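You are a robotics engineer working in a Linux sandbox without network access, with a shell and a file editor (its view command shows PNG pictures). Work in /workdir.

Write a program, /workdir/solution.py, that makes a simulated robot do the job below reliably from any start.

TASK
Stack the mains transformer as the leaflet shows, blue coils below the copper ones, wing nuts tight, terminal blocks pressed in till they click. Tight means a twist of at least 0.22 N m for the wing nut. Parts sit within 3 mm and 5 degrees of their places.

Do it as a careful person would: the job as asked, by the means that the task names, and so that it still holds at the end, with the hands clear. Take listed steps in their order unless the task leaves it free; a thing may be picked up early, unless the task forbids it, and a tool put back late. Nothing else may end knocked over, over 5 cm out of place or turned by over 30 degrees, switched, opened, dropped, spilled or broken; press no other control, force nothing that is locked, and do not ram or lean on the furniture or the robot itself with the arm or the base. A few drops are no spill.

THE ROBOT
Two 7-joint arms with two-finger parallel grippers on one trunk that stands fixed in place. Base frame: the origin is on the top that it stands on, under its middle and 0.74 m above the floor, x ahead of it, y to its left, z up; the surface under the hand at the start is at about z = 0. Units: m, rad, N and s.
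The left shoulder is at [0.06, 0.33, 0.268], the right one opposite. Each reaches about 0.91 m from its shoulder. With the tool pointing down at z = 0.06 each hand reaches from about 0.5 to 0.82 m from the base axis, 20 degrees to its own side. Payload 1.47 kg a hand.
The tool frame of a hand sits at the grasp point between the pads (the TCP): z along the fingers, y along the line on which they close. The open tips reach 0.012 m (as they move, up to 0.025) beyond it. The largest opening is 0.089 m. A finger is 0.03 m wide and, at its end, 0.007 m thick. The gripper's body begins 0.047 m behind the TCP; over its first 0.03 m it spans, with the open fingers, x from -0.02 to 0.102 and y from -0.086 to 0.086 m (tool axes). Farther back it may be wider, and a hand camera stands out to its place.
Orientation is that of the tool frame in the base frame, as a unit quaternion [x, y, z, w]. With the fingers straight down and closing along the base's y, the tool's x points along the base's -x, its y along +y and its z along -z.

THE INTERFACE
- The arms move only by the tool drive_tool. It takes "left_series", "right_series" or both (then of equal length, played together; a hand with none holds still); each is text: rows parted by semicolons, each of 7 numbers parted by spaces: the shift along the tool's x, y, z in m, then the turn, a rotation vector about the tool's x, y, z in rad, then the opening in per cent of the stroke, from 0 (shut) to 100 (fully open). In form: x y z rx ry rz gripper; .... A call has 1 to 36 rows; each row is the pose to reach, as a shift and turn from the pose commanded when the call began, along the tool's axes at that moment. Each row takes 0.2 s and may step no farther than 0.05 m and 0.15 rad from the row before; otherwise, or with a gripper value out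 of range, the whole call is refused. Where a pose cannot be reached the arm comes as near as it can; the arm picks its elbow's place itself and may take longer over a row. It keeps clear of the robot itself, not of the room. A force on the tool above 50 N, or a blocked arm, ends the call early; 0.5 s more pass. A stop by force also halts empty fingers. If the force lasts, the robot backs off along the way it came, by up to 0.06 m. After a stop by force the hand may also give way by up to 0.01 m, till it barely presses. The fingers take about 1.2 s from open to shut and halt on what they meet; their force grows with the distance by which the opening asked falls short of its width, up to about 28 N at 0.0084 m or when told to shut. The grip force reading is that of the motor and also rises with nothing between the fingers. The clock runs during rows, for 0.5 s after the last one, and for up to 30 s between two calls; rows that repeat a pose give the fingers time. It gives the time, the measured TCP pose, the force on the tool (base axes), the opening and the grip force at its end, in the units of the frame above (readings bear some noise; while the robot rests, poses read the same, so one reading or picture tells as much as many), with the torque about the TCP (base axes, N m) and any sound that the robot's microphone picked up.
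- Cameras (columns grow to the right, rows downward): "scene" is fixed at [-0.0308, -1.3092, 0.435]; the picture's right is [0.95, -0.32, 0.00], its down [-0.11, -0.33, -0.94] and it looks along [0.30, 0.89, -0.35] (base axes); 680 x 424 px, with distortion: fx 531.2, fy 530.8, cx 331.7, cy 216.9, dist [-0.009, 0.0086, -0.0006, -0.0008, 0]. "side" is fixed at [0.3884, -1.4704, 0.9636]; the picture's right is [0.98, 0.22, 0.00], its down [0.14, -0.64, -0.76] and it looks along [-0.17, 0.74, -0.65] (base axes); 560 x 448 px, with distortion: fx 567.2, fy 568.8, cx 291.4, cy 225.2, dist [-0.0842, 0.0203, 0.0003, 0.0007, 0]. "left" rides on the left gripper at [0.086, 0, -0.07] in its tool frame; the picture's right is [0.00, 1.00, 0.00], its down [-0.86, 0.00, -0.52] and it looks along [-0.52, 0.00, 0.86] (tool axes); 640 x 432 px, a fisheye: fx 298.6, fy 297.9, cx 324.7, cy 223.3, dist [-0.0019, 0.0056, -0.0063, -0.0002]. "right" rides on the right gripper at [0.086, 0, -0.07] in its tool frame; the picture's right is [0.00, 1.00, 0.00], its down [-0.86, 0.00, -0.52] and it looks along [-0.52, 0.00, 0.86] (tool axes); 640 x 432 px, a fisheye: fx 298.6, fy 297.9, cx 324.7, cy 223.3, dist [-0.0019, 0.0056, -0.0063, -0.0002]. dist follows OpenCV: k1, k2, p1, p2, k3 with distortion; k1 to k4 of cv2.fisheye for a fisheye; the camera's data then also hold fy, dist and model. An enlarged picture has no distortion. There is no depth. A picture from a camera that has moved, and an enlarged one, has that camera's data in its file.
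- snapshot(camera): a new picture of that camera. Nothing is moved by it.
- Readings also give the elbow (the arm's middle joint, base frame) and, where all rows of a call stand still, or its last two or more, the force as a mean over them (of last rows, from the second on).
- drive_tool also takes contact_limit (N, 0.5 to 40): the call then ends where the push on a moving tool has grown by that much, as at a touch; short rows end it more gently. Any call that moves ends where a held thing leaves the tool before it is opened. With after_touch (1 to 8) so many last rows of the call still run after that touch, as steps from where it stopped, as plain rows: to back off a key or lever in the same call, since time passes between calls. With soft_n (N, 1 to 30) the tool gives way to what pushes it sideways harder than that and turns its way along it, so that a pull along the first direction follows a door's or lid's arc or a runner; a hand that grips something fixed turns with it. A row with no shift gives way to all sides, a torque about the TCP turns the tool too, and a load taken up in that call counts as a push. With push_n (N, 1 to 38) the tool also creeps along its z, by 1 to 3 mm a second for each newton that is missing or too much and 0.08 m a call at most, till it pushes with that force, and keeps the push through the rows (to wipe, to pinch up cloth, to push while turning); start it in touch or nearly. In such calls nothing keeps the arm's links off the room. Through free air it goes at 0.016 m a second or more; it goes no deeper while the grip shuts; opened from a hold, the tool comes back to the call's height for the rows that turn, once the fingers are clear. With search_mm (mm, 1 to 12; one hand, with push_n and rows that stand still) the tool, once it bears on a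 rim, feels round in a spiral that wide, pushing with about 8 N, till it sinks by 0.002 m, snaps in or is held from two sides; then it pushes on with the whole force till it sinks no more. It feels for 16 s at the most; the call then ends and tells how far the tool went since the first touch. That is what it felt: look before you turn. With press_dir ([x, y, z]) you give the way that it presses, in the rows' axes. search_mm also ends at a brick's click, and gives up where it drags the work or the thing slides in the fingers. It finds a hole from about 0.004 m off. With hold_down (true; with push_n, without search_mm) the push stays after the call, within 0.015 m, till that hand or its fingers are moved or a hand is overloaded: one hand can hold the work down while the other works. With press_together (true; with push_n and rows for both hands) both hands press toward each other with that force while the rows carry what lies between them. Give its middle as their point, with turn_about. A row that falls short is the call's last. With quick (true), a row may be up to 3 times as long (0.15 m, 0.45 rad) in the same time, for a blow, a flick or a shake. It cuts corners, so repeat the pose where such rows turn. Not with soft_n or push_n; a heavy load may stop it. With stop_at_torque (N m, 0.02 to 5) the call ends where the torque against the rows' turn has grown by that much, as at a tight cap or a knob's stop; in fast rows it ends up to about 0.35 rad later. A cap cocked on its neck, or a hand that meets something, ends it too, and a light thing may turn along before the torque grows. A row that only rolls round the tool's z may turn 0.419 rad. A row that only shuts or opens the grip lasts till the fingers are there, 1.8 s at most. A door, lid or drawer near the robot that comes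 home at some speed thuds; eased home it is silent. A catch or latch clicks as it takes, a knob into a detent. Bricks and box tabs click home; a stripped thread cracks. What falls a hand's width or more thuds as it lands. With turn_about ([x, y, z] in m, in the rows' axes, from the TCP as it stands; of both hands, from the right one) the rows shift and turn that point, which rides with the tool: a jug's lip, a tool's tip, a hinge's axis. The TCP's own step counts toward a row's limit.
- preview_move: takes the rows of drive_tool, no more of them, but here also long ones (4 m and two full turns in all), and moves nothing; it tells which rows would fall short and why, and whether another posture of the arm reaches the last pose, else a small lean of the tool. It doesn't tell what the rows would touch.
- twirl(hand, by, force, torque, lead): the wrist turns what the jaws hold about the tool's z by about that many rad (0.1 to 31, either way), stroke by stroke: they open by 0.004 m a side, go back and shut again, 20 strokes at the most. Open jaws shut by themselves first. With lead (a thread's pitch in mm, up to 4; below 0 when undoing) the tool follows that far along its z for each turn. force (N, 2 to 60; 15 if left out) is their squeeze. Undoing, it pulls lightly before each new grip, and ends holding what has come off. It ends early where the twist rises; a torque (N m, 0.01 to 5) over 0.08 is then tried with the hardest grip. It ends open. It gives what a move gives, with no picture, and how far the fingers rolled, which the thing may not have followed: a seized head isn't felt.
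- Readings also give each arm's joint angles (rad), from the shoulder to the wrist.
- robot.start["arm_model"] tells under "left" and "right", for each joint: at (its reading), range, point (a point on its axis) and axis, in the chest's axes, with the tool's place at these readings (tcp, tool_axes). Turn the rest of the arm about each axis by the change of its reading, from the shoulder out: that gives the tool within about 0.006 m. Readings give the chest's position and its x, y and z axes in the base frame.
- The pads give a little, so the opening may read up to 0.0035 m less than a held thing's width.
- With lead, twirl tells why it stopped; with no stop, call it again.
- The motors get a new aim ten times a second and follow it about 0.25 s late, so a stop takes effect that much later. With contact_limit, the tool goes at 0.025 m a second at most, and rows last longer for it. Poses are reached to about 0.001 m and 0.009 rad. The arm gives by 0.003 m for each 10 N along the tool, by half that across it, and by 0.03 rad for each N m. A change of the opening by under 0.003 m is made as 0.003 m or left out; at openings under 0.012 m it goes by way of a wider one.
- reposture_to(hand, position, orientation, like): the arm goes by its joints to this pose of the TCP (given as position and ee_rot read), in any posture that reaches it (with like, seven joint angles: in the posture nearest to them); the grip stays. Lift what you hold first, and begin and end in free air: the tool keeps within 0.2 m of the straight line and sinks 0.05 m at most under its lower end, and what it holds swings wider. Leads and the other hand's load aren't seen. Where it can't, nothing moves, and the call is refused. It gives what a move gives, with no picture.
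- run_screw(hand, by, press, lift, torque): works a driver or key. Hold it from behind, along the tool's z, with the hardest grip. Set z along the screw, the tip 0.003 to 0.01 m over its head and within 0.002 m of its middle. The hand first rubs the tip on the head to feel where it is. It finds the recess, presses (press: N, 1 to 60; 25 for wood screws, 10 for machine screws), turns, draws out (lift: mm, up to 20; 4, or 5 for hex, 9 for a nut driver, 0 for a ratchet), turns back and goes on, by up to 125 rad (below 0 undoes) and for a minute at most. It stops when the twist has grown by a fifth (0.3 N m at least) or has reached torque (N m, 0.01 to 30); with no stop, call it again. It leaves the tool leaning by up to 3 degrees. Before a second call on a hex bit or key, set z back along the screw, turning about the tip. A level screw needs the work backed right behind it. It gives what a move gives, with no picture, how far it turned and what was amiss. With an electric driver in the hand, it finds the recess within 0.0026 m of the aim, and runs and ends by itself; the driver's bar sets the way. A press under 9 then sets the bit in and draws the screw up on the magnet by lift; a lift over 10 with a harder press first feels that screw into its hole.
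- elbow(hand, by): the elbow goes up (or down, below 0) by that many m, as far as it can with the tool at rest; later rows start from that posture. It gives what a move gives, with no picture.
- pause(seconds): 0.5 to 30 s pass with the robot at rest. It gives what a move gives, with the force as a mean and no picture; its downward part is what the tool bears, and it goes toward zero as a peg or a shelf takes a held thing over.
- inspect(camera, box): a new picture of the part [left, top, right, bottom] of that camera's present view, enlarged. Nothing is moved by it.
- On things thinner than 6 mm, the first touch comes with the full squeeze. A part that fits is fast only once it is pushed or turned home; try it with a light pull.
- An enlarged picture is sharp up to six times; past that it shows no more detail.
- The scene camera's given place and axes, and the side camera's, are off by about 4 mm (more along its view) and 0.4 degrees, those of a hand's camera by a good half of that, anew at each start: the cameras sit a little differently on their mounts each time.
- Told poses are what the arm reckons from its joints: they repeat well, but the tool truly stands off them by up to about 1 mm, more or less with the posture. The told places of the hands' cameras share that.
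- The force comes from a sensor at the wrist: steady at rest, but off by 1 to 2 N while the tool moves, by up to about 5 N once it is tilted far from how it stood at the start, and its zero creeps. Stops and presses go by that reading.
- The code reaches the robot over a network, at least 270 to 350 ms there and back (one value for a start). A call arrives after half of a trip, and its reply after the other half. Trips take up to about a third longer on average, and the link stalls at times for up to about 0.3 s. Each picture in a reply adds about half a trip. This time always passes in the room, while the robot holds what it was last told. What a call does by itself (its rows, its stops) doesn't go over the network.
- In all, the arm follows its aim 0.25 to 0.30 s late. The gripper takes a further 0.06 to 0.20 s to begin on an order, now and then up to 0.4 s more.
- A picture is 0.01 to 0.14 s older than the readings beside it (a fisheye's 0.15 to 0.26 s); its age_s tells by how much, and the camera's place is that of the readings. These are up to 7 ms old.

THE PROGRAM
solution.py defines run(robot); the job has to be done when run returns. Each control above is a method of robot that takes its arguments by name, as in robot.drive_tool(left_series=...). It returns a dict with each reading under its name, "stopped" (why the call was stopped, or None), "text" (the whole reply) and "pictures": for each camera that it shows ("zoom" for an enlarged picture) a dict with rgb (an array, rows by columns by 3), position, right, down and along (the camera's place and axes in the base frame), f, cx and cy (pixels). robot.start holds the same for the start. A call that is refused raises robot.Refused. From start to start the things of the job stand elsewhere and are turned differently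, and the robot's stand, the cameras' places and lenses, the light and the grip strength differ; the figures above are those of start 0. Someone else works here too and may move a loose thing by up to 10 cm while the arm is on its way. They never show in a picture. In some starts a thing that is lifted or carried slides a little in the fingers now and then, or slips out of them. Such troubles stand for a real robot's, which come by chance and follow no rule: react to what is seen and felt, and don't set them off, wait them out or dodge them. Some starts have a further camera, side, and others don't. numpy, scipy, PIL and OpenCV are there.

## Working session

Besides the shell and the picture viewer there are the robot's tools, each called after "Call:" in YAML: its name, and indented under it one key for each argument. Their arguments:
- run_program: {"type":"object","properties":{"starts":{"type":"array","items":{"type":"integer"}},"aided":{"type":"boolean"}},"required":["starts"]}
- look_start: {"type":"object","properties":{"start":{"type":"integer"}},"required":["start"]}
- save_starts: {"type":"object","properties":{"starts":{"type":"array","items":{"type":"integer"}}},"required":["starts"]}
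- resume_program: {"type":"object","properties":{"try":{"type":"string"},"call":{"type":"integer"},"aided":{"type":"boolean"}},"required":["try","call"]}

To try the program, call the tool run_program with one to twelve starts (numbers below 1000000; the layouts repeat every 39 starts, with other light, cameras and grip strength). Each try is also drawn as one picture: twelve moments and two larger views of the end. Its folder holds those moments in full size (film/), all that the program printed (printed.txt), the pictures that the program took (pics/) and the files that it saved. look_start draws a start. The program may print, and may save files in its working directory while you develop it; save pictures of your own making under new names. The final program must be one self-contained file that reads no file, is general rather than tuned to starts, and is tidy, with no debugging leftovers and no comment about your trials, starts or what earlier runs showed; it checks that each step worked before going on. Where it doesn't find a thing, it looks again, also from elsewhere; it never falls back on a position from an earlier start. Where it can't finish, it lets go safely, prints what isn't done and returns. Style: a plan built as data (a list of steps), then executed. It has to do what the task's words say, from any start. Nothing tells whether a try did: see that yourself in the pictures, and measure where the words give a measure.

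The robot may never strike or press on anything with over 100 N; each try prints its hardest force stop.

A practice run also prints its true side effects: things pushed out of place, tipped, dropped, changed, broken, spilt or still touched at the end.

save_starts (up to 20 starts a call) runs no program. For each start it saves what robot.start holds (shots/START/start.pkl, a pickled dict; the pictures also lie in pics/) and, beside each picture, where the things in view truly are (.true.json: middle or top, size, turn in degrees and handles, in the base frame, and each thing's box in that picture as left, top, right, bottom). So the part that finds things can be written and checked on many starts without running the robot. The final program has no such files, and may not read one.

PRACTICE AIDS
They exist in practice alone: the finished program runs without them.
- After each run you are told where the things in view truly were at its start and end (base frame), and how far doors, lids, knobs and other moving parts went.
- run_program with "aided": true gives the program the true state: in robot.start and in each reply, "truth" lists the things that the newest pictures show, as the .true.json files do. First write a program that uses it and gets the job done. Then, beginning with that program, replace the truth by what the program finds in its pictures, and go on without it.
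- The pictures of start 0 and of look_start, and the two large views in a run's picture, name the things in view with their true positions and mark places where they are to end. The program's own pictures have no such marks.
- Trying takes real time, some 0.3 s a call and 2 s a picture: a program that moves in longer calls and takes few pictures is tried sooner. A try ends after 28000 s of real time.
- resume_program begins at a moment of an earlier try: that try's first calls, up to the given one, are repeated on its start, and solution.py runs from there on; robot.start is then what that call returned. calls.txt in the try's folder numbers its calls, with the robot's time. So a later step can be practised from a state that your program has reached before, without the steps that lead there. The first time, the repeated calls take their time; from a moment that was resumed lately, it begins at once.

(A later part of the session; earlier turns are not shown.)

```bash
cd /workdir && cat src/f_planner.py src/h_plan.py
```

```text
# ---------------------------------------------------------------- choosing grips and routes

LEANS = (math.radians(-32), math.radians(62))
FINGER_ROOM, LET_GO_ROOM = 6 * MM, 3 * MM       # between a pad and the part, going in and coming out
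PAD_HALF_WIDTH, TIP_CLEAR = 15.5 * MM, 0.7 * MM
LOOK_HEIGHT, CARRY_HEIGHT, HIGH_UP = 70 * MM, 70 * MM, 0.25
EXTRA_LEG, GOOD_ROUTE, BAD_ROUTE = 1.5, 2.0, 11.0


@dataclass(eq=False)
class Grip:
    tool: np.ndarray        # in the part's frame
    width: float
    cost: float
    rough: bool = False     # whether the part may well shift as the fingers close


@dataclass(eq=False)
class Seat:
    """Where a part is to go. It is lowered the last rise over or into the holder."""
    pose: np.ndarray        # in the frame of the holder, or of the base if there is none
    holder: Thing = None
    rise: float = 0.0
    leans: tuple = LEANS

    @property
    def place(self):
        return self.holder.pose @ self.pose if self.holder else self.pose

    def holds(self, thing):
        """Whether the thing sits in the seat, or is so nearly on a leg or stud that it cannot be elsewhere."""
        miss = (thing.pose - self.place)[:3, 3]
        askew = min(angle_between(thing.pose, self.place @ same) for same in thing.shape.alike)
        sideways, turned = (4 * MM, 0.15) if self.rise else (2 * MM, 0.05)
        return np.linalg.norm(miss / (sideways, sideways, 3 * MM)) < 1 and askew < turned


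@dataclass(eq=False)
class Leg:
    """One carry of a part, from where it lies to a seat."""
    thing: Thing
    hand: Hand
    grip: Grip
    seat: Seat
    last: bool
    views: list = ()        # pictures of the seat's holder
    taken_at: np.ndarray = None

    @property
    def start(self):
        return self.thing.pose @ self.grip.tool

    @property
    def end(self):
        return self.seat.place @ self.grip.tool


def best_cover(patch, floors):
    """Where the middle of the pads' tip goes (tool x, z) for both pads to cover the patch, clear of the floors."""
    tips = np.dstack(np.meshgrid(np.arange(-16, 16.1, 1), np.arange(-8, 16.1, 0.25))).reshape(-1, 2) * MM
    tips += patch[:, ::2].mean(0)
    for down, depth in floors:
        tips = tips[tips @ down + PAD_HALF_WIDTH * abs(down[0]) <= depth + 1e-6]
    if not len(tips):
        return None, 0.0
    offset = patch[:, ::2] - tips[:, None]
    inside = np.clip(np.minimum(PAD_HALF_WIDTH - abs(offset[..., 0]), -offset[..., 1]) / (3.5 * MM), 0, 1)
    cover = np.min([inside[:, side * (patch[:, Y] - patch[:, Y].mean()) > -1 * MM].mean(1) for side in (1, -1)], 0)
    best = np.argmax(cover - 2 * abs(tips[:, 0] - patch[:, X].mean()) - tips[:, 1])
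    return tips[best], float(cover[best])


@functools.cache
def grips_of(kind):
    """All ways to hold a part with the closing axis level and the tips clear of what it lies on."""
    shape, grips = SHAPES[kind], {}
    sides = undersides(shape)
    for (axis, width, patch), sign, angle in itertools.product(shape.grips, (1, -1), np.arange(24) * math.pi / 12):
        ahead = np.eye(3)[Z if abs(axis[Z]) < 0.5 else Y]
        frame = make_pose(np.stack([np.cross(sign * axis, ahead), sign * axis, ahead], 1), (0, 0, 0)) @ turn(Y, angle)
        floors = [(-(side @ frame)[2, ::2], side[2, 3]) for side in sides
                  if abs((side @ frame)[2, 1]) < 0.01 and LEANS[0] < lean_of(side @ frame) < LEANS[1]]
        for dips in itertools.product({-TIP_CLEAR, shape.dip or -TIP_CLEAR}, repeat=len(floors)) if floors else []:
            tip, cover = best_cover(to_local(frame, patch),
                                    [(down, depth + dip) for (down, depth), dip in zip(floors, dips)])
            if cover > shape.least_cover:
                tool = frame @ shift(tip[0], 0, tip[1] - tip_reach(width))
                if spares(kind, tool, width):
                    grips[np.round(tool, 5).tobytes()] = Grip(tool, width, 2.5 * (1 - cover))
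    return list(grips.values())


def spares(kind, tool, width):
    """Whether the open hand keeps clear of the part."""
    return clearance(moved_balls(tool, hand_balls(width + 2 * FINGER_ROOM)), [Thing(kind, np.eye(4))]) > 2 * MM


def rough_grips(thing, shallow):
    """Pinches from all round on whatever lies between the pads, with the tips that far above the part's
    lowest point. They serve only to move it out of a corner."""
    grips = []
    points = to_world(thing.pose, thing.shape.outline(np.ones(3))[:, :3])
    depth = thing.pose[2, 3] - points[:, Z].min() - shallow
    for heading, lean in itertools.product(np.arange(24) * math.pi / 12, np.radians(np.arange(-30, 61, 15))):
        frame = tool_pose(thing.pose[:3, 3], heading, lean)
        local = to_local(frame, points)
        local = local[np.linalg.norm(local, axis=1) < 0.06]
        tip, cover = best_cover(local, [(-frame[2, :3:2], depth)])
        if cover > 0.08:
            across = local[(abs(local[:, X] - tip[0]) < PAD_HALF_WIDTH) & (local[:, Z] < tip[1] + 2 * MM), Y]
            width = 2 * MM * math.ceil(np.ptp(across) / (2 * MM))
            tool = inverse(thing.pose) @ frame @ shift(tip[0], (across.min() + across.max()) / 2, tip[1] - tip_reach(width))
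            if width < STROKE - 2 * FINGER_ROOM and spares(thing.kind, tool, width):
                grips.append(Grip(tool, width, 2.5 * (1 - cover), True))
    narrowest = min((grip.width for grip in grips), default=0)
    return [replace(grip, cost=grip.cost + min(14 * (grip.width / narrowest - 1), 6)) for grip in grips]


class Planner:
    """Finds the hand, the grip and the stops by which a part gets to its seat."""

    def __init__(self, bench, hands):
        self.bench, self.hands = bench, hands
        self.failed = []        # hands and the tool poses at which they had no luck

    def tool_costs(self, hand, tools, width, thing, pose, rise, placing):
        """What speaks against working at the tool poses, coming down from above (inf: impossible)."""
        joints, costs = hand.arm.solve(tools)
        for other, tool in self.failed:
            if other is hand:
                costs += 2 * (np.linalg.norm((tools - tool)[:, :3] * (0.1, 0.1, 0.1, 1), axis=(1, 2)) < 0.045)
        good = np.flatnonzero(np.isfinite(costs))
        if len(good):
            tools, top = tools[good], rise + (LOOK_HEIGHT / 2 if placing else LOOK_HEIGHT)
            obstacles, floor = self.bench.obstacles(hand, thing), floor_of(thing.shape, pose) + 1.5 * MM
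            room, way = LET_GO_ROOM if placing else FINGER_ROOM, np.c_[way_up(tools), np.zeros(len(tools))][:, None]
            balls = moved_balls(tools, np.vstack([tip_balls(width), hand_balls(width + 2 * room)]))
            balls = np.hstack([balls, hand.arm.link_balls(joints[good])]) + thing.shape.dip * placing * way
            under = clearance(balls, obstacles, below=floor)
            beside = np.min([clearance(balls + height * way, obstacles, above=floor)
                             for height in np.linspace(0, top, 2 + int(top / 0.025))], 0)
            squeeze = np.maximum(-0.6 * MM - under, 1.5 * MM - beside)
            costs[good] += (0.5 * hand.arm.solve(raised(tools, top, way[:, 0, :3]))[1] + 1.8 * abs(lean_of(tools))
                            + 2 * abs(tools[:, 2, Y]) + np.clip(1 - beside / (12 * MM), 0, 1)
                            + (squeeze > 0) * (6 + squeeze / MM))
            costs[good[squeeze > (0 if placing else 2 * MM)]] = np.inf
        return costs

    def costs(self, thing, poses, placing, rise=0.0, allowed=LEANS, grips=None):
        """Costs by pose, hand and grip of taking the thing from, or putting it in, each of the poses."""
        grips = grips or grips_of(thing.kind)
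        widths = np.array([grip.width for grip in grips])
        tools = np.array(poses)[:, None] @ np.array([grip.tool for grip in grips])
        leans = lean_of(tools)
        usable = ((abs(tools[..., 2, Y]) < 0.12 + slant_of(thing.shape, poses[-1]))
                  & (leans > allowed[0] - 0.03) & (leans < allowed[1] + 0.03))
        costs = np.full((len(self.hands), *usable.shape), np.inf)
        for width in set(widths[usable.any(0)]):
            chosen = usable & (widths == width)
            _, first, back = np.unique(np.round(tools[chosen] + 1e-7, 4), axis=0, return_index=True, return_inverse=True)
            for k, hand in enumerate(self.hands):
                costs[k, chosen] = self.tool_costs(hand, tools[chosen][first], width, thing, poses[0], rise,
                                                   placing)[back.ravel()]
        return costs.swapaxes(0, 1) + [grip.cost / 2 for grip in grips]

    def stops(self, thing, seat, sides):
        """Groups of seats in which the thing could wait for another grip, the likeliest first."""
        groups = []
        for board in self.bench.of_kind("board") if thing.kind == "terminal" else []:
            for side in (1, -1):
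                slot = shift(0, side * 35 * MM, BOARD_TOP + 8 * MM)
                if clearance(np.r_[(board.pose @ slot)[:3, 3], 0.02][None], self.bench.besides(board, thing)) > 0:
                    groups.append([Seat(slot @ turn(Z, angle), board, 7 * MM) for angle in (0, math.pi)])
        halfway = (thing.pose[:2, 3] + 2 * seat.place[:2, 3]) / 3
        for spot in itertools.islice(self.bench.free_spots(thing, halfway), 12):
            groups.append([Seat(spot @ turn(Z, k * math.pi / 6) @ side) for side in sides for k in range(12)])
        return sorted(groups, key=lambda group: sum(gap_between(group[0].place, tool) < 0.08 for _, tool in self.failed))

    def leg(self, thing, costs, seat, last):
        hand, grip = np.unravel_index(costs.argmin(), costs.shape)
        return Leg(thing, self.hands[hand], grips_of(thing.kind)[grip], seat, last)

    def first_leg(self, thing, seat):
        """The first leg of the cheapest route, of up to three legs, from where the thing is to the seat."""
        start = self.costs(thing, [thing.pose], False)[0]
        seats = [replace(seat, pose=seat.pose @ same)
                 for same in (symmetries(12) if thing.shape.spins else thing.shape.alike)]
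        ends = self.costs(thing, [each.place for each in seats], True, seat.rise, seat.leans)
        direct = (start + ends).min((1, 2))
        best, leg = direct.min(), self.leg(thing, start + ends[direct.argmin()], seats[direct.argmin()], True)
        firsts, lasts = [], []
        for count, group in enumerate(self.stops(thing, seat, undersides(thing.shape, True))):
            if best < GOOD_ROUTE + 1.5 * count or np.isinf(start).all() or np.isinf(ends).all():
                break
            poses = [stop.place for stop in group]
            settled = [max(similar_poses(thing.shape, pose), key=lambda each: round(abs(each[2, X]), 2))
                       for pose in poses]
            for stop, put, take in zip(group, self.costs(thing, poses, True, group[0].rise),
                                       self.costs(thing, settled, False)):
                firsts.append(((start + put).min() + EXTRA_LEG, stop, start + put, take))
                lasts.append(((take + ends.min(0)).min(), stop, put))
            firsts, lasts = ([entry for entry in entries if np.isfinite(entry[0])] for entries in (firsts, lasts))
            for there, stop, costs, take in sorted(firsts, key=lambda entry: entry[0])[:60]:
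                onward = min([(take + ends.min(0)).min()]
                             + [(take + put).min() + EXTRA_LEG + rest_cost
                                for rest_cost, _, put in sorted(lasts, key=lambda entry: entry[0])[:30]])
                if there + onward < best:
                    best, leg = there + onward, self.leg(thing, costs, stop, False)
        if np.isinf(ends).all():
            raise GiveUp(f"no hand can reach the {thing.kind}'s place")
        with contextlib.suppress(Lost):
            if best > BAD_ROUTE and (start.min() > BAD_ROUTE / 2 or np.isinf(best)):
                return self.out_of_corner(thing, seat)
        if np.isinf(best):
            raise Lost(f"no hand can take the {thing.kind} as it seems to lie")
        return leg

    def out_of_corner(self, thing, seat):
        """A leg that moves the thing to a free spot with any grip that gets at it."""
        height = 2 * (thing.pose[2, 3] - lowest_of(thing.shape, thing.pose))
        options = [(grips, self.costs(thing, [thing.pose], False, grips=grips)[0])
                   for grips in (grips_of(thing.kind), *(rough_grips(thing, TIP_CLEAR + share * height)
                                                         for share in (0, 0.3, 0.55))) if grips]
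        for grips, start in sorted(options, key=lambda option: option[1].min() + 2 * option[0][0].rough):
            with contextlib.suppress(GiveUp):
                return self.to_stop(thing, thing.pose, seat, grips, start)
        raise Lost(f"no hand gets at the {thing.kind}")

    def to_stop(self, thing, taken_at, seat, grips, start):
        """A leg that just sets the thing down elsewhere; start has the costs by hand and grip of holding it."""
        as_taken = make_pose(taken_at[:3, :3], (0, 0, taken_at[2, 3] - lowest_of(thing.shape, taken_at)))
        sides = [*undersides(thing.shape, True) * (not grips[0].rough), as_taken]
        legs = []
        for group in self.stops(thing, seat, sides) if np.isfinite(start).any() else []:
            costs = start + self.costs(thing, [stop.place for stop in group], True, group[0].rise, grips=grips)
            if np.isfinite(costs.min()):
                stop, hand, grip = np.unravel_index(costs.argmin(), costs.shape)
                legs.append((costs.min() + 0.3 * len(legs),
                             Leg(thing, self.hands[hand], grips[grip], group[stop], False, taken_at=taken_at)))
                if costs.min() - start.min() < GOOD_ROUTE + len(legs) or len(legs) > 4:
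                    break
        if not legs:
            raise GiveUp(f"there is no way to set the {thing.kind} down elsewhere")
        return min(legs, key=lambda entry: entry[0])[1]

    def way_out(self, leg):
        """A leg that sets the hand's load down with the grip that it has."""
        start = np.array([[0 if hand is leg.hand else np.inf] for hand in self.hands])
        return self.to_stop(leg.thing, leg.taken_at, leg.seat, [leg.grip], start)

    def hands_for(self, place):
        """The hands, first the one that is more at ease pointing straight down on the place."""
        def cost(hand):
            radius, bearing = polar(place, hand.arm.base)[:2]
            tools = np.array([raised(tool_pose(place[:3, 3], bearing), height) for height in (0.02, 0.07)])
            return min(hand.arm.solve(tools)[1].sum(), 9 + radius) - 0.5 * hand.calibrated
        return sorted(self.hands, key=cost)

    def are_free(self, hand, poses):
        """For each pose, whether the hand can be there, clear of all things."""
        joints, costs = hand.arm.solve(poses)
        balls = np.hstack([moved_balls(poses, hand.balls()), hand.arm.link_balls(joints)])
        return np.isfinite(costs) & (clearance(balls, self.bench.obstacles(hand, hand.load)) > 2 * MM)

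    def retreat(self, hand, goal):
        """A way to one side and up, for a hand that cannot simply rise; the side toward the goal comes first."""
        start, ahead = hand.aim, math.atan2(*(goal - hand.aim)[1::-1, 3])
        upright = tool_pose(start[:3, 3], heading_of(start))
        for step, angle, pose in itertools.product((0.08, 0.16), (0, 0.9, -0.9, 1.8, -1.8, math.pi), (start, upright)):
            aside = shift(step * math.cos(ahead + angle), step * math.sin(ahead + angle)) @ pose
            poses = between(start, aside) + between(aside, raised(aside, max(HIGH_UP + 0.03 - aside[2, 3], 0.02)))
            if self.are_free(hand, np.array(poses)).all() and hand.would_reach(poses):
                return poses
        return []

    def path(self, hand, end, onward=()):
        """A swing of the wrist round the arm's base, high enough above all things, to the end pose."""
        balls, obstacles = hand.balls(), self.bench.obstacles(hand, hand.load)
        paths = []
        for bulge in (0.0, -0.08, 0.08, -0.16, 0.16, -0.28):
            poses = hand.arc_to(end, bulge)
            count, shares = len(poses), np.linspace(0, 1, len(poses))
            spread = moved_balls(poses, balls)
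            lowest = (spread[..., 2] - spread[..., 3]).min(1)
            lifts = np.maximum(CARRY_HEIGHT - lowest, 0) if count > 3 else np.zeros(count)
            margins = np.clip(np.minimum(shares, 1 - shares) * count * 6 * MM, 1 * MM, 18 * MM)
            for _ in range(16):
                spread = moved_balls(np.array([raised(*pair) for pair in zip(poses, lifts)]), balls)
                blocked = clearance(spread, obstacles) < margins
                lifts += 0.02 * blocked
                if not blocked.any():
                    break
            heights = np.pad(poses[:, 2, 3] + lifts, 1, mode="edge")
            poses[:, 2, 3] = np.max([heights[:-2], heights[1:-1], heights[2:]], 0)
            joints, costs = hand.arm.solve(poses[1:])
            if not blocked.any() and clearance(hand.arm.link_balls(joints), obstacles[:-1]).min() > 0:
                paths.append((min(costs.max(), 9) + 10 * lifts.max() + 2 * abs(bulge), [*poses, end]))
                if paths[-1][0] < 1.2:
                    break
        for _, poses in sorted(paths, key=lambda entry: entry[0]):
            if hand.would_reach([*poses, *onward]):
                return poses
        return None


# ---------------------------------------------------------------- the leaflet's steps

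@dataclass
class Fit:
    """Bring a part to its seat."""
    kind: str
    x: float            # the part's middle along its holder (mm)
    z: float            # and its height (mm)
    rise: float         # how far it is lowered over its leg or stud (mm)
    finish: callable = Worker.put
    holder: str = "core"
    leans: tuple = LEANS

    def __call__(self, worker):
        holder = worker.bench.of_kind(self.holder)[0]
        worker.fit(self.kind, Seat(shift(self.x * MM, 0, self.z * MM), holder, self.rise * MM, self.leans), self.finish)


def pair(kind, x, bottom, height, over):
    return [(kind, Fit(kind, side * x, bottom + height / 2, over - bottom)) for side in (1, -1)]


PLAN = [
    ("finding the parts", Worker.find_everything),
    *pair("spacer", LEG, PLATE_TOP, 6, LEG_TOP),
    *pair("blue coil", LEG, PLATE_TOP + 6, 28, LEG_TOP),
    *pair("spacer", LEG, PLATE_TOP + 34, 6, LEG_TOP),
    *pair("copper coil", LEG, PLATE_TOP + 40, 28, LEG_TOP),
    ("yoke", Fit("yoke", 0, LEG_TOP + 12, 0)),
    *pair("sleeve", STUD, COLLAR_TOP, 94, STUD_TOP),
    ("bar", Fit("bar", 0, BAR_TOP - 4, STUD_TOP - BAR_TOP + 8)),
    *pair("washer", STUD, BAR_TOP, 3, STUD_TOP),
    *(("nut", Fit("nut", side * STUD, STUD_TOP + 6.3, 4.2, Worker.screw, leans=(LEANS[0], QUARTER)))
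      for side in (1, -1)),
    ("tightening the nuts", Worker.retighten),
    *(("terminal", Fit("terminal", side * SOCKET, 4 + 8, 7, Worker.plug, "bar", (0, 0))) for side in (1, -1)),
]


def run(robot):
    worker, done = Worker(robot), 0
    try:
        for _, step in PLAN:
            step(worker)
            done += 1
    except (Trouble, robot.Refused) as trouble:
        print(f"Stopped: {trouble}. Not done: {', '.join(name for name, _ in PLAN[done:])}.")
    worker.withdraw()
```

```bash
cd /workdir && cat src/a_geometry.py src/b_shapes.py
```

```text
"""Stacks the mains transformer as its leaflet shows.

The hand cameras survey the bench and every thing is found by fitting a wire model to the
pictures. PLAN lists the leaflet's steps. Each part is looked at again just before it is taken,
measured in the fingers above its seat, lowered under force control and checked in its place.
A part that lies on its side, or that no hand can take straight to its seat, is first set down
on a free spot. Lengths are in metres; part drawings are written in millimetres.
"""
import contextlib
import functools
import itertools
import math
from dataclasses import dataclass, field, replace

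import cv2
import numpy as np
from scipy import fft
from scipy.spatial.transform import Rotation

MM = 0.001
X, Y, Z = 0, 1, 2
QUARTER = math.pi / 2
UP = np.array([0.0, 0.0, 1.0])


class Trouble(Exception):
    """A step did not work out."""


class Replan(Trouble):
    """The part is not where the plan had it; nothing has gone wrong yet."""


class Lost(Trouble):
    """The part has left the fingers, or is not where it was."""


class Moved(Trouble):
    """What the part goes onto is not where it was."""


class OutOfReach(Trouble):
    """An arm did not get to a pose."""


class Blocked(Trouble):
    """An arm met something on its way."""


class GiveUp(Trouble):
    """There is nothing left to try."""


# ---------------------------------------------------------------- poses (4 x 4 matrices)

def shift(x=0.0, y=0.0, z=0.0):
    pose = np.eye(4)
    pose[:3, 3] = x, y, z
    return pose


def turn(axis, angle):
    pose = np.eye(4)
    i, j = (axis + 1) % 3, (axis + 2) % 3
    pose[i, i] = pose[j, j] = math.cos(angle)
    pose[j, i] = math.sin(angle)
    pose[i, j] = -pose[j, i]
    return pose


def make_pose(rotation, position):
    pose = shift(*position)
    pose[:3, :3] = rotation
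    return pose


def inverse(pose):
    return make_pose(pose[:3, :3].T, -pose[:3, :3].T @ pose[:3, 3])


def to_world(pose, points):
    return points @ pose[:3, :3].T + pose[:3, 3]


def to_local(pose, points):
    return (points - pose[:3, 3]) @ pose[:3, :3]


def from_twist(twist):
    return make_pose(Rotation.from_rotvec(twist[3:]).as_matrix(), twist[:3])


def to_twist(pose):
    return np.concatenate([pose[:3, 3], Rotation.from_matrix(pose[:3, :3]).as_rotvec()])


def raised(poses, height, way=UP):
    poses = np.array(poses)
    poses[..., :3, 3] += height * way
    return poses


def way_up(tools):
    """The steepest direction in which the pads can slide off what lies between them."""
    closing = tools[..., :3, Y]
    return unit(UP - closing * closing[..., Z:])


def tipped_up(pose, up):
    """The pose, turned the shortest way so that its own direction up points upward."""
    tip = Rotation.align_vectors([UP], [pose[:3, :3] @ up])[0].as_matrix()
    return make_pose(tip @ pose[:3, :3], pose[:3, 3])


def angle_between(a, b):
    return math.acos(np.clip((np.sum(a[:3, :3] * b[:3, :3]) - 1) / 2, -1, 1))


def gap_between(a, b):
    return float(np.hypot(*(a[:2, 3] - b[:2, 3])))


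def unit(vectors):
    return vectors / np.maximum(np.linalg.norm(vectors, axis=-1, keepdims=True), 1e-12)


def wrapped(angle):
    return (angle + math.pi) % (2 * math.pi) - math.pi


def tool_pose(position, heading, lean=0.0):
    """Fingers down with the camera toward heading; a lean above 0 raises the camera's side."""
    return shift(*position) @ turn(Z, heading) @ turn(X, math.pi) @ turn(Y, lean)


# ---------------------------------------------------------------- drawings of the things

def line(start, end, pitch):
    """Edge samples (point, direction) that keep off the corners."""
    start, end = np.array(start, float), np.array(end, float)
    length = np.linalg.norm(end - start)
    inset = min(0.2, 3.5 / length)
    steps = np.linspace(inset, 1 - inset, max(2, round(length / pitch)))[:, None]
    return np.hstack([(start + steps * (end - start)) * MM, 0 * steps + (end - start) / length])


def chain(corners, pitch):
    return np.vstack([line(a, b, pitch) for a, b in zip(corners, corners[1:])])


def oblong(x, y, z, length, width, pitch):
    signs = ((1, 1), (-1, 1), (-1, -1), (1, -1), (1, 1))
    return chain([(x + i * length / 2, y + j * width / 2, z) for i, j in signs], pitch)


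def uprights(x, low, high, length, width, pitch):
    corners = [(x + i * length / 2, j * width / 2) for i in (1, -1) for j in (1, -1)]
    return np.vstack([line((*corner, low), (*corner, high), pitch) for corner in corners])


def cuboid(length, width, height, pitch):
    return np.vstack([oblong(0, 0, height / 2, length, width, pitch),
                      oblong(0, 0, -height / 2, length, width, pitch),
                      uprights(0, -height / 2, height / 2, length, width, pitch)])


def circle(x, y, z, radius, count, axis=Z):
    angles = np.linspace(0, 2 * math.pi, count, endpoint=False)
    spokes = np.roll(np.stack([0 * angles, np.cos(angles), np.sin(angles)], 1), axis, 1)
    return np.hstack([((x, y, z) + radius * spokes) * MM, np.cross(np.eye(3)[axis], spokes)])


def box(x, y, z, length, width, height):
    """A solid: middle, half sizes, and whether it is a cylinder about z."""
    return (*(MM * np.array([x, y, z, length / 2, width / 2, height / 2])), 0)


def drum(x, y, z, diameter, height):
    return (*box(x, y, z, diameter, diameter, height)[:6], 1)


def square_ring(height):
    return ([box(s * 18.82, 0, 0, 12.35, 50, height) for s in (1, -1)]
            + [box(0, s * 18.82, 0, 50, 12.35, height) for s in (1, -1)])


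def symmetries(count, flips=False, axis=Z):
    turns = [turn(axis, 2 * math.pi * k / count) for k in range(count)]
    return turns + ([t @ turn((axis + 1) % 3, math.pi) for t in turns] if flips else [])


@dataclass
class Rest:
    """A way in which a thing lies on a level top; it stands if it is also put down that way."""
    pose: np.ndarray
    stands: bool


def rest(height, tip=np.eye(4), stands=True):
    return Rest(raised(tip, height * MM), stands)


@dataclass
class Face:
    """What a thing shows from above in its first rest: a level, and points of its colour there."""
    level: float
    period: float
    points: np.ndarray


def face(level, period, *pairs):
    """The points are given without their mirror images."""
    points = [(i * x, j * y) for x, y in pairs for i in (1, -1) for j in (1, -1)]
    return Face(level * MM, period, np.array(points, float) * MM)


@dataclass
class Shape:
    solids: list
    edges: list = field(default_factory=list)
    colour: str = "grey"
    face: Face = None
    rests: list = field(default_factory=list)
    rods: list = field(default_factory=list)        # cylinders about z: x, y, low, high, radius
    alike: list = field(default_factory=list)       # turns after which it is the same
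    similar: list = field(default_factory=list)     # turns after which it is easily taken for the same
    marks: list = field(default_factory=list)       # points that tell its sides apart, and whether they are plain
    spins: bool = False                             # whether it fits its seat at any heading
    grips: list = field(default_factory=list)       # closing axis, width, points for the pads to cover
    dip: float = 0.0                                # how far the tips may reach below its underside
    least_cover: float = 0.12                       # the least share of those points that holds it
    holder: str = ""                                # what it lies on when it is laid out
    crisp: float = 0.85                             # how much of its outline shows in a good picture

    def __post_init__(self):
        self.solids = np.array(self.solids)
        self.edges = np.vstack([np.zeros((0, 6)), *self.edges])
        corners = abs(self.solids[:, :3]) + self.solids[:, 3:6]
        self.half_sizes, self.radius = corners.max(0), float(np.linalg.norm(corners, axis=1).max())
        shares = np.array(list(itertools.product((-0.6, 0.6), repeat=3)))
        self.inner = (self.solids[:, None, :3] + shares * self.solids[:, None, 3:6]).reshape(-1, 3)
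        self.bulk = np.repeat(self.solids[:, 3:6].prod(1), len(shares))     # what each inner point stands for

    def outline(self, eye):
        """The edge samples, with the sides of the cylinders as seen from eye."""
        samples = [self.edges]
        for x, y, low, high, radius in self.rods:
            away = np.array([x, y]) - eye[:2] / MM
            sine = min(radius / max(np.linalg.norm(away), 1e-6), 0.9)
            ahead = unit(away)
            across = np.array([-ahead[1], ahead[0]]) * math.sqrt(1 - sine * sine)
            for side in (across, -across):
                foot = (x, y) + radius * (side - sine * ahead)
                samples.append(line((*foot, low), (*foot, high), max(1.2, (high - low) / 14)))
        return np.vstack(samples)


def grip(axis, width, spread, height=0.0):
    """A pair of faces to pinch; the pads should cover the box of half sizes spread at that height."""
    patch = np.array(list(itertools.product(np.linspace(-1, 1, 5), repeat=3))) * spread + (0, 0, height)
    return np.array(axis, float), width * MM, np.unique(patch, axis=0) * MM


def round_grips(width, length, height):
    axis, width, patch = grip((1, 0, 0), width, (0, width / 8, length / 2), height)
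    return [(to_world(same, axis), width, to_world(same, patch)) for same in symmetries(24)[:12]]


def square_grips(height):
    return [grip((1, 0, 0), 50, (0, 12, height / 2)), grip((0, 1, 0), 50, (12, 0, height / 2))]


def wing_tips(roll):
    """A pinch on a nut's wing tips, with the closing axis at an angle to the wings."""
    tips = np.array(list(itertools.product((19, -19), (-1.5, 0, 1.5), (3.5, 5, 6.5)))) * MM
    return turn(Z, roll)[:3, X], 38.8 * MM * math.cos(roll) + 2.6 * MM * abs(math.sin(roll)), tips


PLATE_TOP, LEG_TOP, COLLAR_TOP, STUD_TOP, BAR_TOP = 34.0, 103.0, 33.0, 150.0, 135.0
LEG, STUD, SOCKET = 38.0, 81.0, 21.0
BOARD_TOP = 10 * MM
ON_SIDE, ON_END, UPSIDE_DOWN = turn(X, QUARTER), turn(Y, QUARTER), turn(X, math.pi)
RING_FACE = ((19, 19), (19, 6), (6, 19))
WING = [(8.0, -7.65), (16.9, -2.85), (18.95, 5.0), (16.0, 10.3), (11.2, 8.55), (7.7, 2.2)]
WING_DOWN = math.radians(18.3)      # a nut on its side rolls this far, onto a wing
LEAFLET_SLOPE = turn(Y, -math.radians(62))


def coil(colour):
    edges = [oblong(0, 0, z, side, side, 3) for z in (14, -14) for side in (50, 25.3)]
    edges += [oblong(0, 0, z, 50, 50, 6) for z in (12, -12)]
    return Shape(square_ring(28), edges, colour, face(28, QUARTER, *RING_FACE), [rest(14), rest(25, ON_SIDE, False)],
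                 alike=symmetries(4, True), grips=square_grips(20))


SHAPES = {
    "core": Shape(
        [box(0, 0, 3.5, 194, 84, 7), box(0, 0, 20, 124, 30, 26), box(0, 0, 33, 132, 54, 2)]
        + [solid for s in (1, -1) for solid in (box(s * LEG, 0, 68.5, 24, 24, 69), drum(s * STUD, 0, 20, 18, 26),
                                               drum(s * STUD, 0, 91.5, 8, 117))],
        [oblong(0, 0, 6.7, 194, 84, 7), oblong(0, 0, PLATE_TOP, 131.6, 53.6, 4)]
        + [edge for s in (1, -1) for edge in (oblong(s * LEG, 0, LEG_TOP, 23.4, 23.4, 2.5),
                                              uprights(s * LEG, 36, 101, 23.7, 23.7, 8),
                                              oblong(s * LEG, 0, PLATE_TOP, 24, 24, 5),
                                              circle(s * STUD, 0, 32.6, 8.7, 14),
                                              circle(s * STUD, 0, STUD_TOP, 3, 16))],
        "brown", face(PLATE_TOP, math.pi, (5, 5), (5, 20), (16, 12), (30, 21), (58, 21)), [rest(0)],
        rods=[(s * STUD, 0, low, high, 3.9) for s in (1, -1) for low, high in ((40, 128), (130, 149))],
        alike=symmetries(2)),
    "leaflet": Shape([box(152, 0, -50, 304, 420, 100), box(76, 0, -90, 152, 420, 180)],
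                     [oblong(152, 0, 0, 304, 420, 8)], rests=[rest(1, LEAFLET_SLOPE)]),
    "board": Shape(
        [box(0, 0, 5, 180, 190, 10)]
        + [solid for s in (1, -1) for solid in (box(s * 60, -65, 14, 17, 41, 8), drum(s * 60, 65, 20, 8, 20))],
        [oblong(0, 0, 10, 180, 190, 7)] + [oblong(0, s * 35, 10, 20, 6, 2) for s in (1, -1)],
        "wood", face(10, math.pi, (20, 10), (70, 10), (20, 80), (80, 85)), [rest(0)], alike=symmetries(1)),
    "pedestal": Shape([box(0, 0, 4, 70, 70, 8), box(0, 0, 8.5, 38, 38, 17)]),
    "blocks": Shape([box(s * 55, 0, 6, 12, 48, 12) for s in (1, -1)]),
    "robot": Shape([drum(60, s * 330, 150, 130, 300) for s in (1, -1)]
                   + [drum(0, 0, 30, 92, 60), box(-12, 0, 88, 186, 58, 56)]
                   + [drum(30 - z / 4, 0, z, 52, 60) for z in range(140, 700, 60)]),
    "parked arm": Shape([drum(0, 0, 400, 230, 520)]),
    "room": Shape([box(300, 0, -50, 3000, 3000, 100), box(1200, 0, 500, 1000, 3000, 1000)]
                  + [box(x, s * 1080, z / 2, length, 1000, z) for s in (1, -1)
                     for x, length, z in ((300, 1000, 70), (720, 400, 280))]),
    "spacer": Shape(
        square_ring(6), [oblong(0, 0, z, side, side, 3) for z in (3, -3) for side in (50, 25.3)],
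        "red", face(6, QUARTER, *RING_FACE), [rest(3)], alike=symmetries(4, True), grips=square_grips(6),
        dip=1.5 * MM, holder="pedestal"),
    "blue coil": coil("blue"),
    "copper coil": coil("copper"),
    "yoke": Shape(
        [box(0, 0, 0, 100, 24, 24)], [cuboid(99.7, 23.7, 23.7, 3)],
        "grey", face(24, math.pi, (10, 6), (25, 6), (42, 6)), [rest(12), rest(50, ON_END, False)],
        alike=symmetries(4, True, X),
        grips=[grip((0, 1, 0), 24, (12, 0, 7)), grip((0, 0, 1), 24, (12, 7, 0))]),
    "bar": Shape(
        [box(0, 0, 0, 194, 30, 8)],
        [oblong(0, 0, z, 194, 30, 4) for z in (4, -4)]
        + [circle(s * x, 0, z, radius, count) for s in (1, -1) for z in (4, -4)
           for x, radius, count in ((STUD, 4.5, 20), (SOCKET - 7, 2.05, 10), (SOCKET + 7, 2.05, 10))],
        "grey", face(8, math.pi, (5, 8), (45, 8), (70, 8)), [rest(4)], alike=symmetries(2, True),
        grips=[grip((0, 1, 0), 30, (12, 0, 4))], dip=2 * MM, holder="blocks"),
    "sleeve": Shape(
        [drum(0, 0, 0, 15, 93)],
        [circle(0, 0, s * z, radius, 20) for s in (1, -1) for radius, z in ((7, 47), (4.65, 46.3))],
        "grey", face(94, 0, (4.3, 4.3)), [rest(47), rest(7.5, ON_SIDE, False)],
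        rods=[(0, 0, -46.5, 46.5, 7.4)], alike=symmetries(24, True), crisp=0.75,
        grips=round_grips(15, 14, 39) + round_grips(15, 14, -39)),
    "washer": Shape(
        [drum(0, 0, 0, 24, 3)], [circle(0, 0, z, radius, count) for z in (1.5, -1.5)
                                 for radius, count in ((11.6, 32), (4.6, 20))],
        "grey", face(3, 0, (6, 6)), [rest(1.5)], alike=symmetries(24, True),
        grips=round_grips(24, 3, 0), dip=3 * MM),
    "nut": Shape(
        [drum(0, 0, -4.85, 16, 11.3)] + [solid for s in (1, -1) for solid in (
            box(s * 12.3, 0, -0.3, 8.6, 3.2, 5), box(s * 14.3, 0, 4.5, 7.6, 3.2, 8))],
        [chain([(s * x, y, z) for x, z in WING], 1.4) for s in (1, -1) for y in (1.5, -1.5)]
        + [circle(0, 0, z, radius, round(2.8 * radius))
           for z, radius in ((-10.5, 7.7), (-10.5, 5.3), (-9.85, 8.05), (0.8, 7.4), (0.8, 4.3))],
        "grey", Face(9.6 * MM, 2 * math.pi, MM * np.array([(s * 14, -y) for s in (1, -1) for y in (0, 5)])),
        [rest(8, ON_SIDE @ turn(Z, roll)) for roll in (0, WING_DOWN, -WING_DOWN)]
        + [rest(10.5), rest(10.3, UPSIDE_DOWN, False), rest(7, turn(X, math.radians(122)), False)],
        rods=[(0, 0, -9.85, 0.3, 8.05)], alike=symmetries(2), spins=True, dip=5 * MM, least_cover=0.2, crisp=0.7,
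        similar=[turn(Z, count * WING_DOWN) for count in (1, -1, 2, -2)],
        grips=[wing_tips(roll) for roll in (0, WING_DOWN, -WING_DOWN)]),
    "terminal": Shape(
        [box(0, 0, 0, 28, 18, 16)] + [drum(s * 7, 0, -11.5, 3.8, 7) for s in (1, -1)],
        [cuboid(27.7, 17.8, 16.1, 1.8)] + [circle(s * 7, 0, 9.2, 3.05, 12) for s in (1, -1)]
        + [circle(s * 7, 9.15, -0.5, 2.15, 12, Y) for s in (1, -1)],
        "green", face(18, 2 * math.pi, (2, 5), (11, 5)),
        [rest(9, ON_SIDE), rest(9, inverse(ON_SIDE)), rest(8, stands=False), rest(9, UPSIDE_DOWN, False),
         rest(14, ON_END, False), rest(14, inverse(ON_END), False)],
        rods=[(s * 7, 0, -14, -8, 1.9) for s in (1, -1)], alike=symmetries(1), similar=symmetries(4, True, X)[1:],
        marks=[(s * x, y, z, plain) for s in (1, -1) for x, y, z, plain in (
            (7, 0, 9.3, False), (7, 9.2, -0.5, False), (7, -9.2, -0.5, True), (9.4, 0, -8.2, True))],
        grips=[grip((1, 0, 0), 28, (0, 7, 5), 1.5), grip((0, 1, 0), 18, (12, 0, 4), 1.5)],
        dip=2.5 * MM, crisp=0.75),
}


@dataclass(eq=False)
class Thing:
    kind: str
    pose: np.ndarray
    score: float = 0.0      # how well the pictures bore it out

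    @property
    def shape(self):
        return SHAPES[self.kind]


def undersides(shape, standing=False):
    """The shape's resting poses, one for each side that it can lie on."""
    poses = [lying.pose @ same for lying in shape.rests if lying.stands or not standing for same in shape.alike]
    return list({tuple(np.round(pose[2], 4) + 0.0): pose for pose in poses[::-1]}.values())


def underside_of(shape, pose):
    return max(undersides(shape), key=lambda side: side[2, :3] @ pose[2, :3])


def floor_of(shape, pose):
    """The height of what the thing rests on."""
    return pose[2, 3] - underside_of(shape, pose)[2, 3]


def lowest_of(shape, pose):
    return to_world(pose, shape.outline(np.ones(3))[:, :3])[:, Z].min()


def slant_of(shape, pose):
    """How far the thing is tipped out of its nearest rest."""
    return math.acos(min(underside_of(shape, pose)[2, :3] @ pose[2, :3], 1))


def levelled(shape, pose, floor):
    """The nearest pose in which the thing rests on the floor."""
    side = underside_of(shape, pose)
    return raised(tipped_up(pose, side[2, :3]), floor + side[2, 3] - pose[2, 3])


def similar_poses(shape, pose):
    """The pose, and the rests on the same floor that it could be mistaken for or could roll into."""
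    others = [pose @ other for other in shape.similar]
    return [pose] + [levelled(shape, other, floor_of(shape, pose)) for other in others if slant_of(shape, other) < 0.05]


def distance_to(solids, points):
    """Signed distance of points to the nearest of the solids, all in the solids' frame."""
    offset = abs(points[..., None, :] - solids[:, :3])
    over = offset - solids[:, 3:6]
    is_round = solids[:, 6] > 0
    over[..., 0] = np.where(is_round, np.hypot(offset[..., 0], offset[..., 1]) - solids[:, 3], over[..., 0])
    over[..., 1] = np.where(is_round, -1.0, over[..., 1])
    return (np.linalg.norm(np.maximum(over, 0), axis=-1) + np.minimum(over.max(-1), 0)).min(-1)


def hidden_by(solids, eye, points, skin):
    """Whether the sight line from eye to each point passes a solid thinned by skin."""
    origin = eye - solids[:, :3]
    ray = (points - eye)[:, None, :] + 1e-12
    half = np.maximum(solids[:, 3:6] - skin, 1e-5)
    one, other = (-half - origin) / ray, (half - origin) / ray
    enter, leave = np.minimum(one, other).max(-1), np.maximum(one, other).min(-1)
    a = (ray[..., :2] ** 2).sum(-1)
    b = (ray[..., :2] * origin[:, :2]).sum(-1)
    root = b * b - a * ((origin[:, :2] ** 2).sum(-1) - half[:, 0] ** 2)
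    chord = np.sqrt(np.maximum(root, 0))
    is_round = solids[:, 6] > 0
    enter = np.where(is_round, np.maximum(enter, (-b - chord) / a), enter)
    leave = np.where(is_round, np.minimum(leave, (-b + chord) / a), leave)
    return (np.maximum(enter, 0) < np.minimum(leave, 1)).any(1)


def tip_reach(opening):
    """How far the finger tips stand beyond the TCP; the linkage swings them out as they close."""
    return math.sqrt(0.055 ** 2 - (opening / 2 - 0.0089) ** 2) - 0.0297


def hand_solids(opening):
    """Fingers and body in the tool frame, as far as they hide things from the hand's camera."""
    y, z = opening / 2 / MM, tip_reach(opening) / MM + 4
    solids, link = [box(0, 0, -95, 42, 108, 110)], max(y - 8, min(y, 8))
    for s in (1, -1):
        solids += [box(0, s * (y + 3.5), z - 23.5, 32, 7, 47), box(0, s * (y + 7), z - 36, 22, 14, 38),
                   box(0, s * (link + 22), z - 70, 30, 44, 56)]
    return np.array(solids)
```

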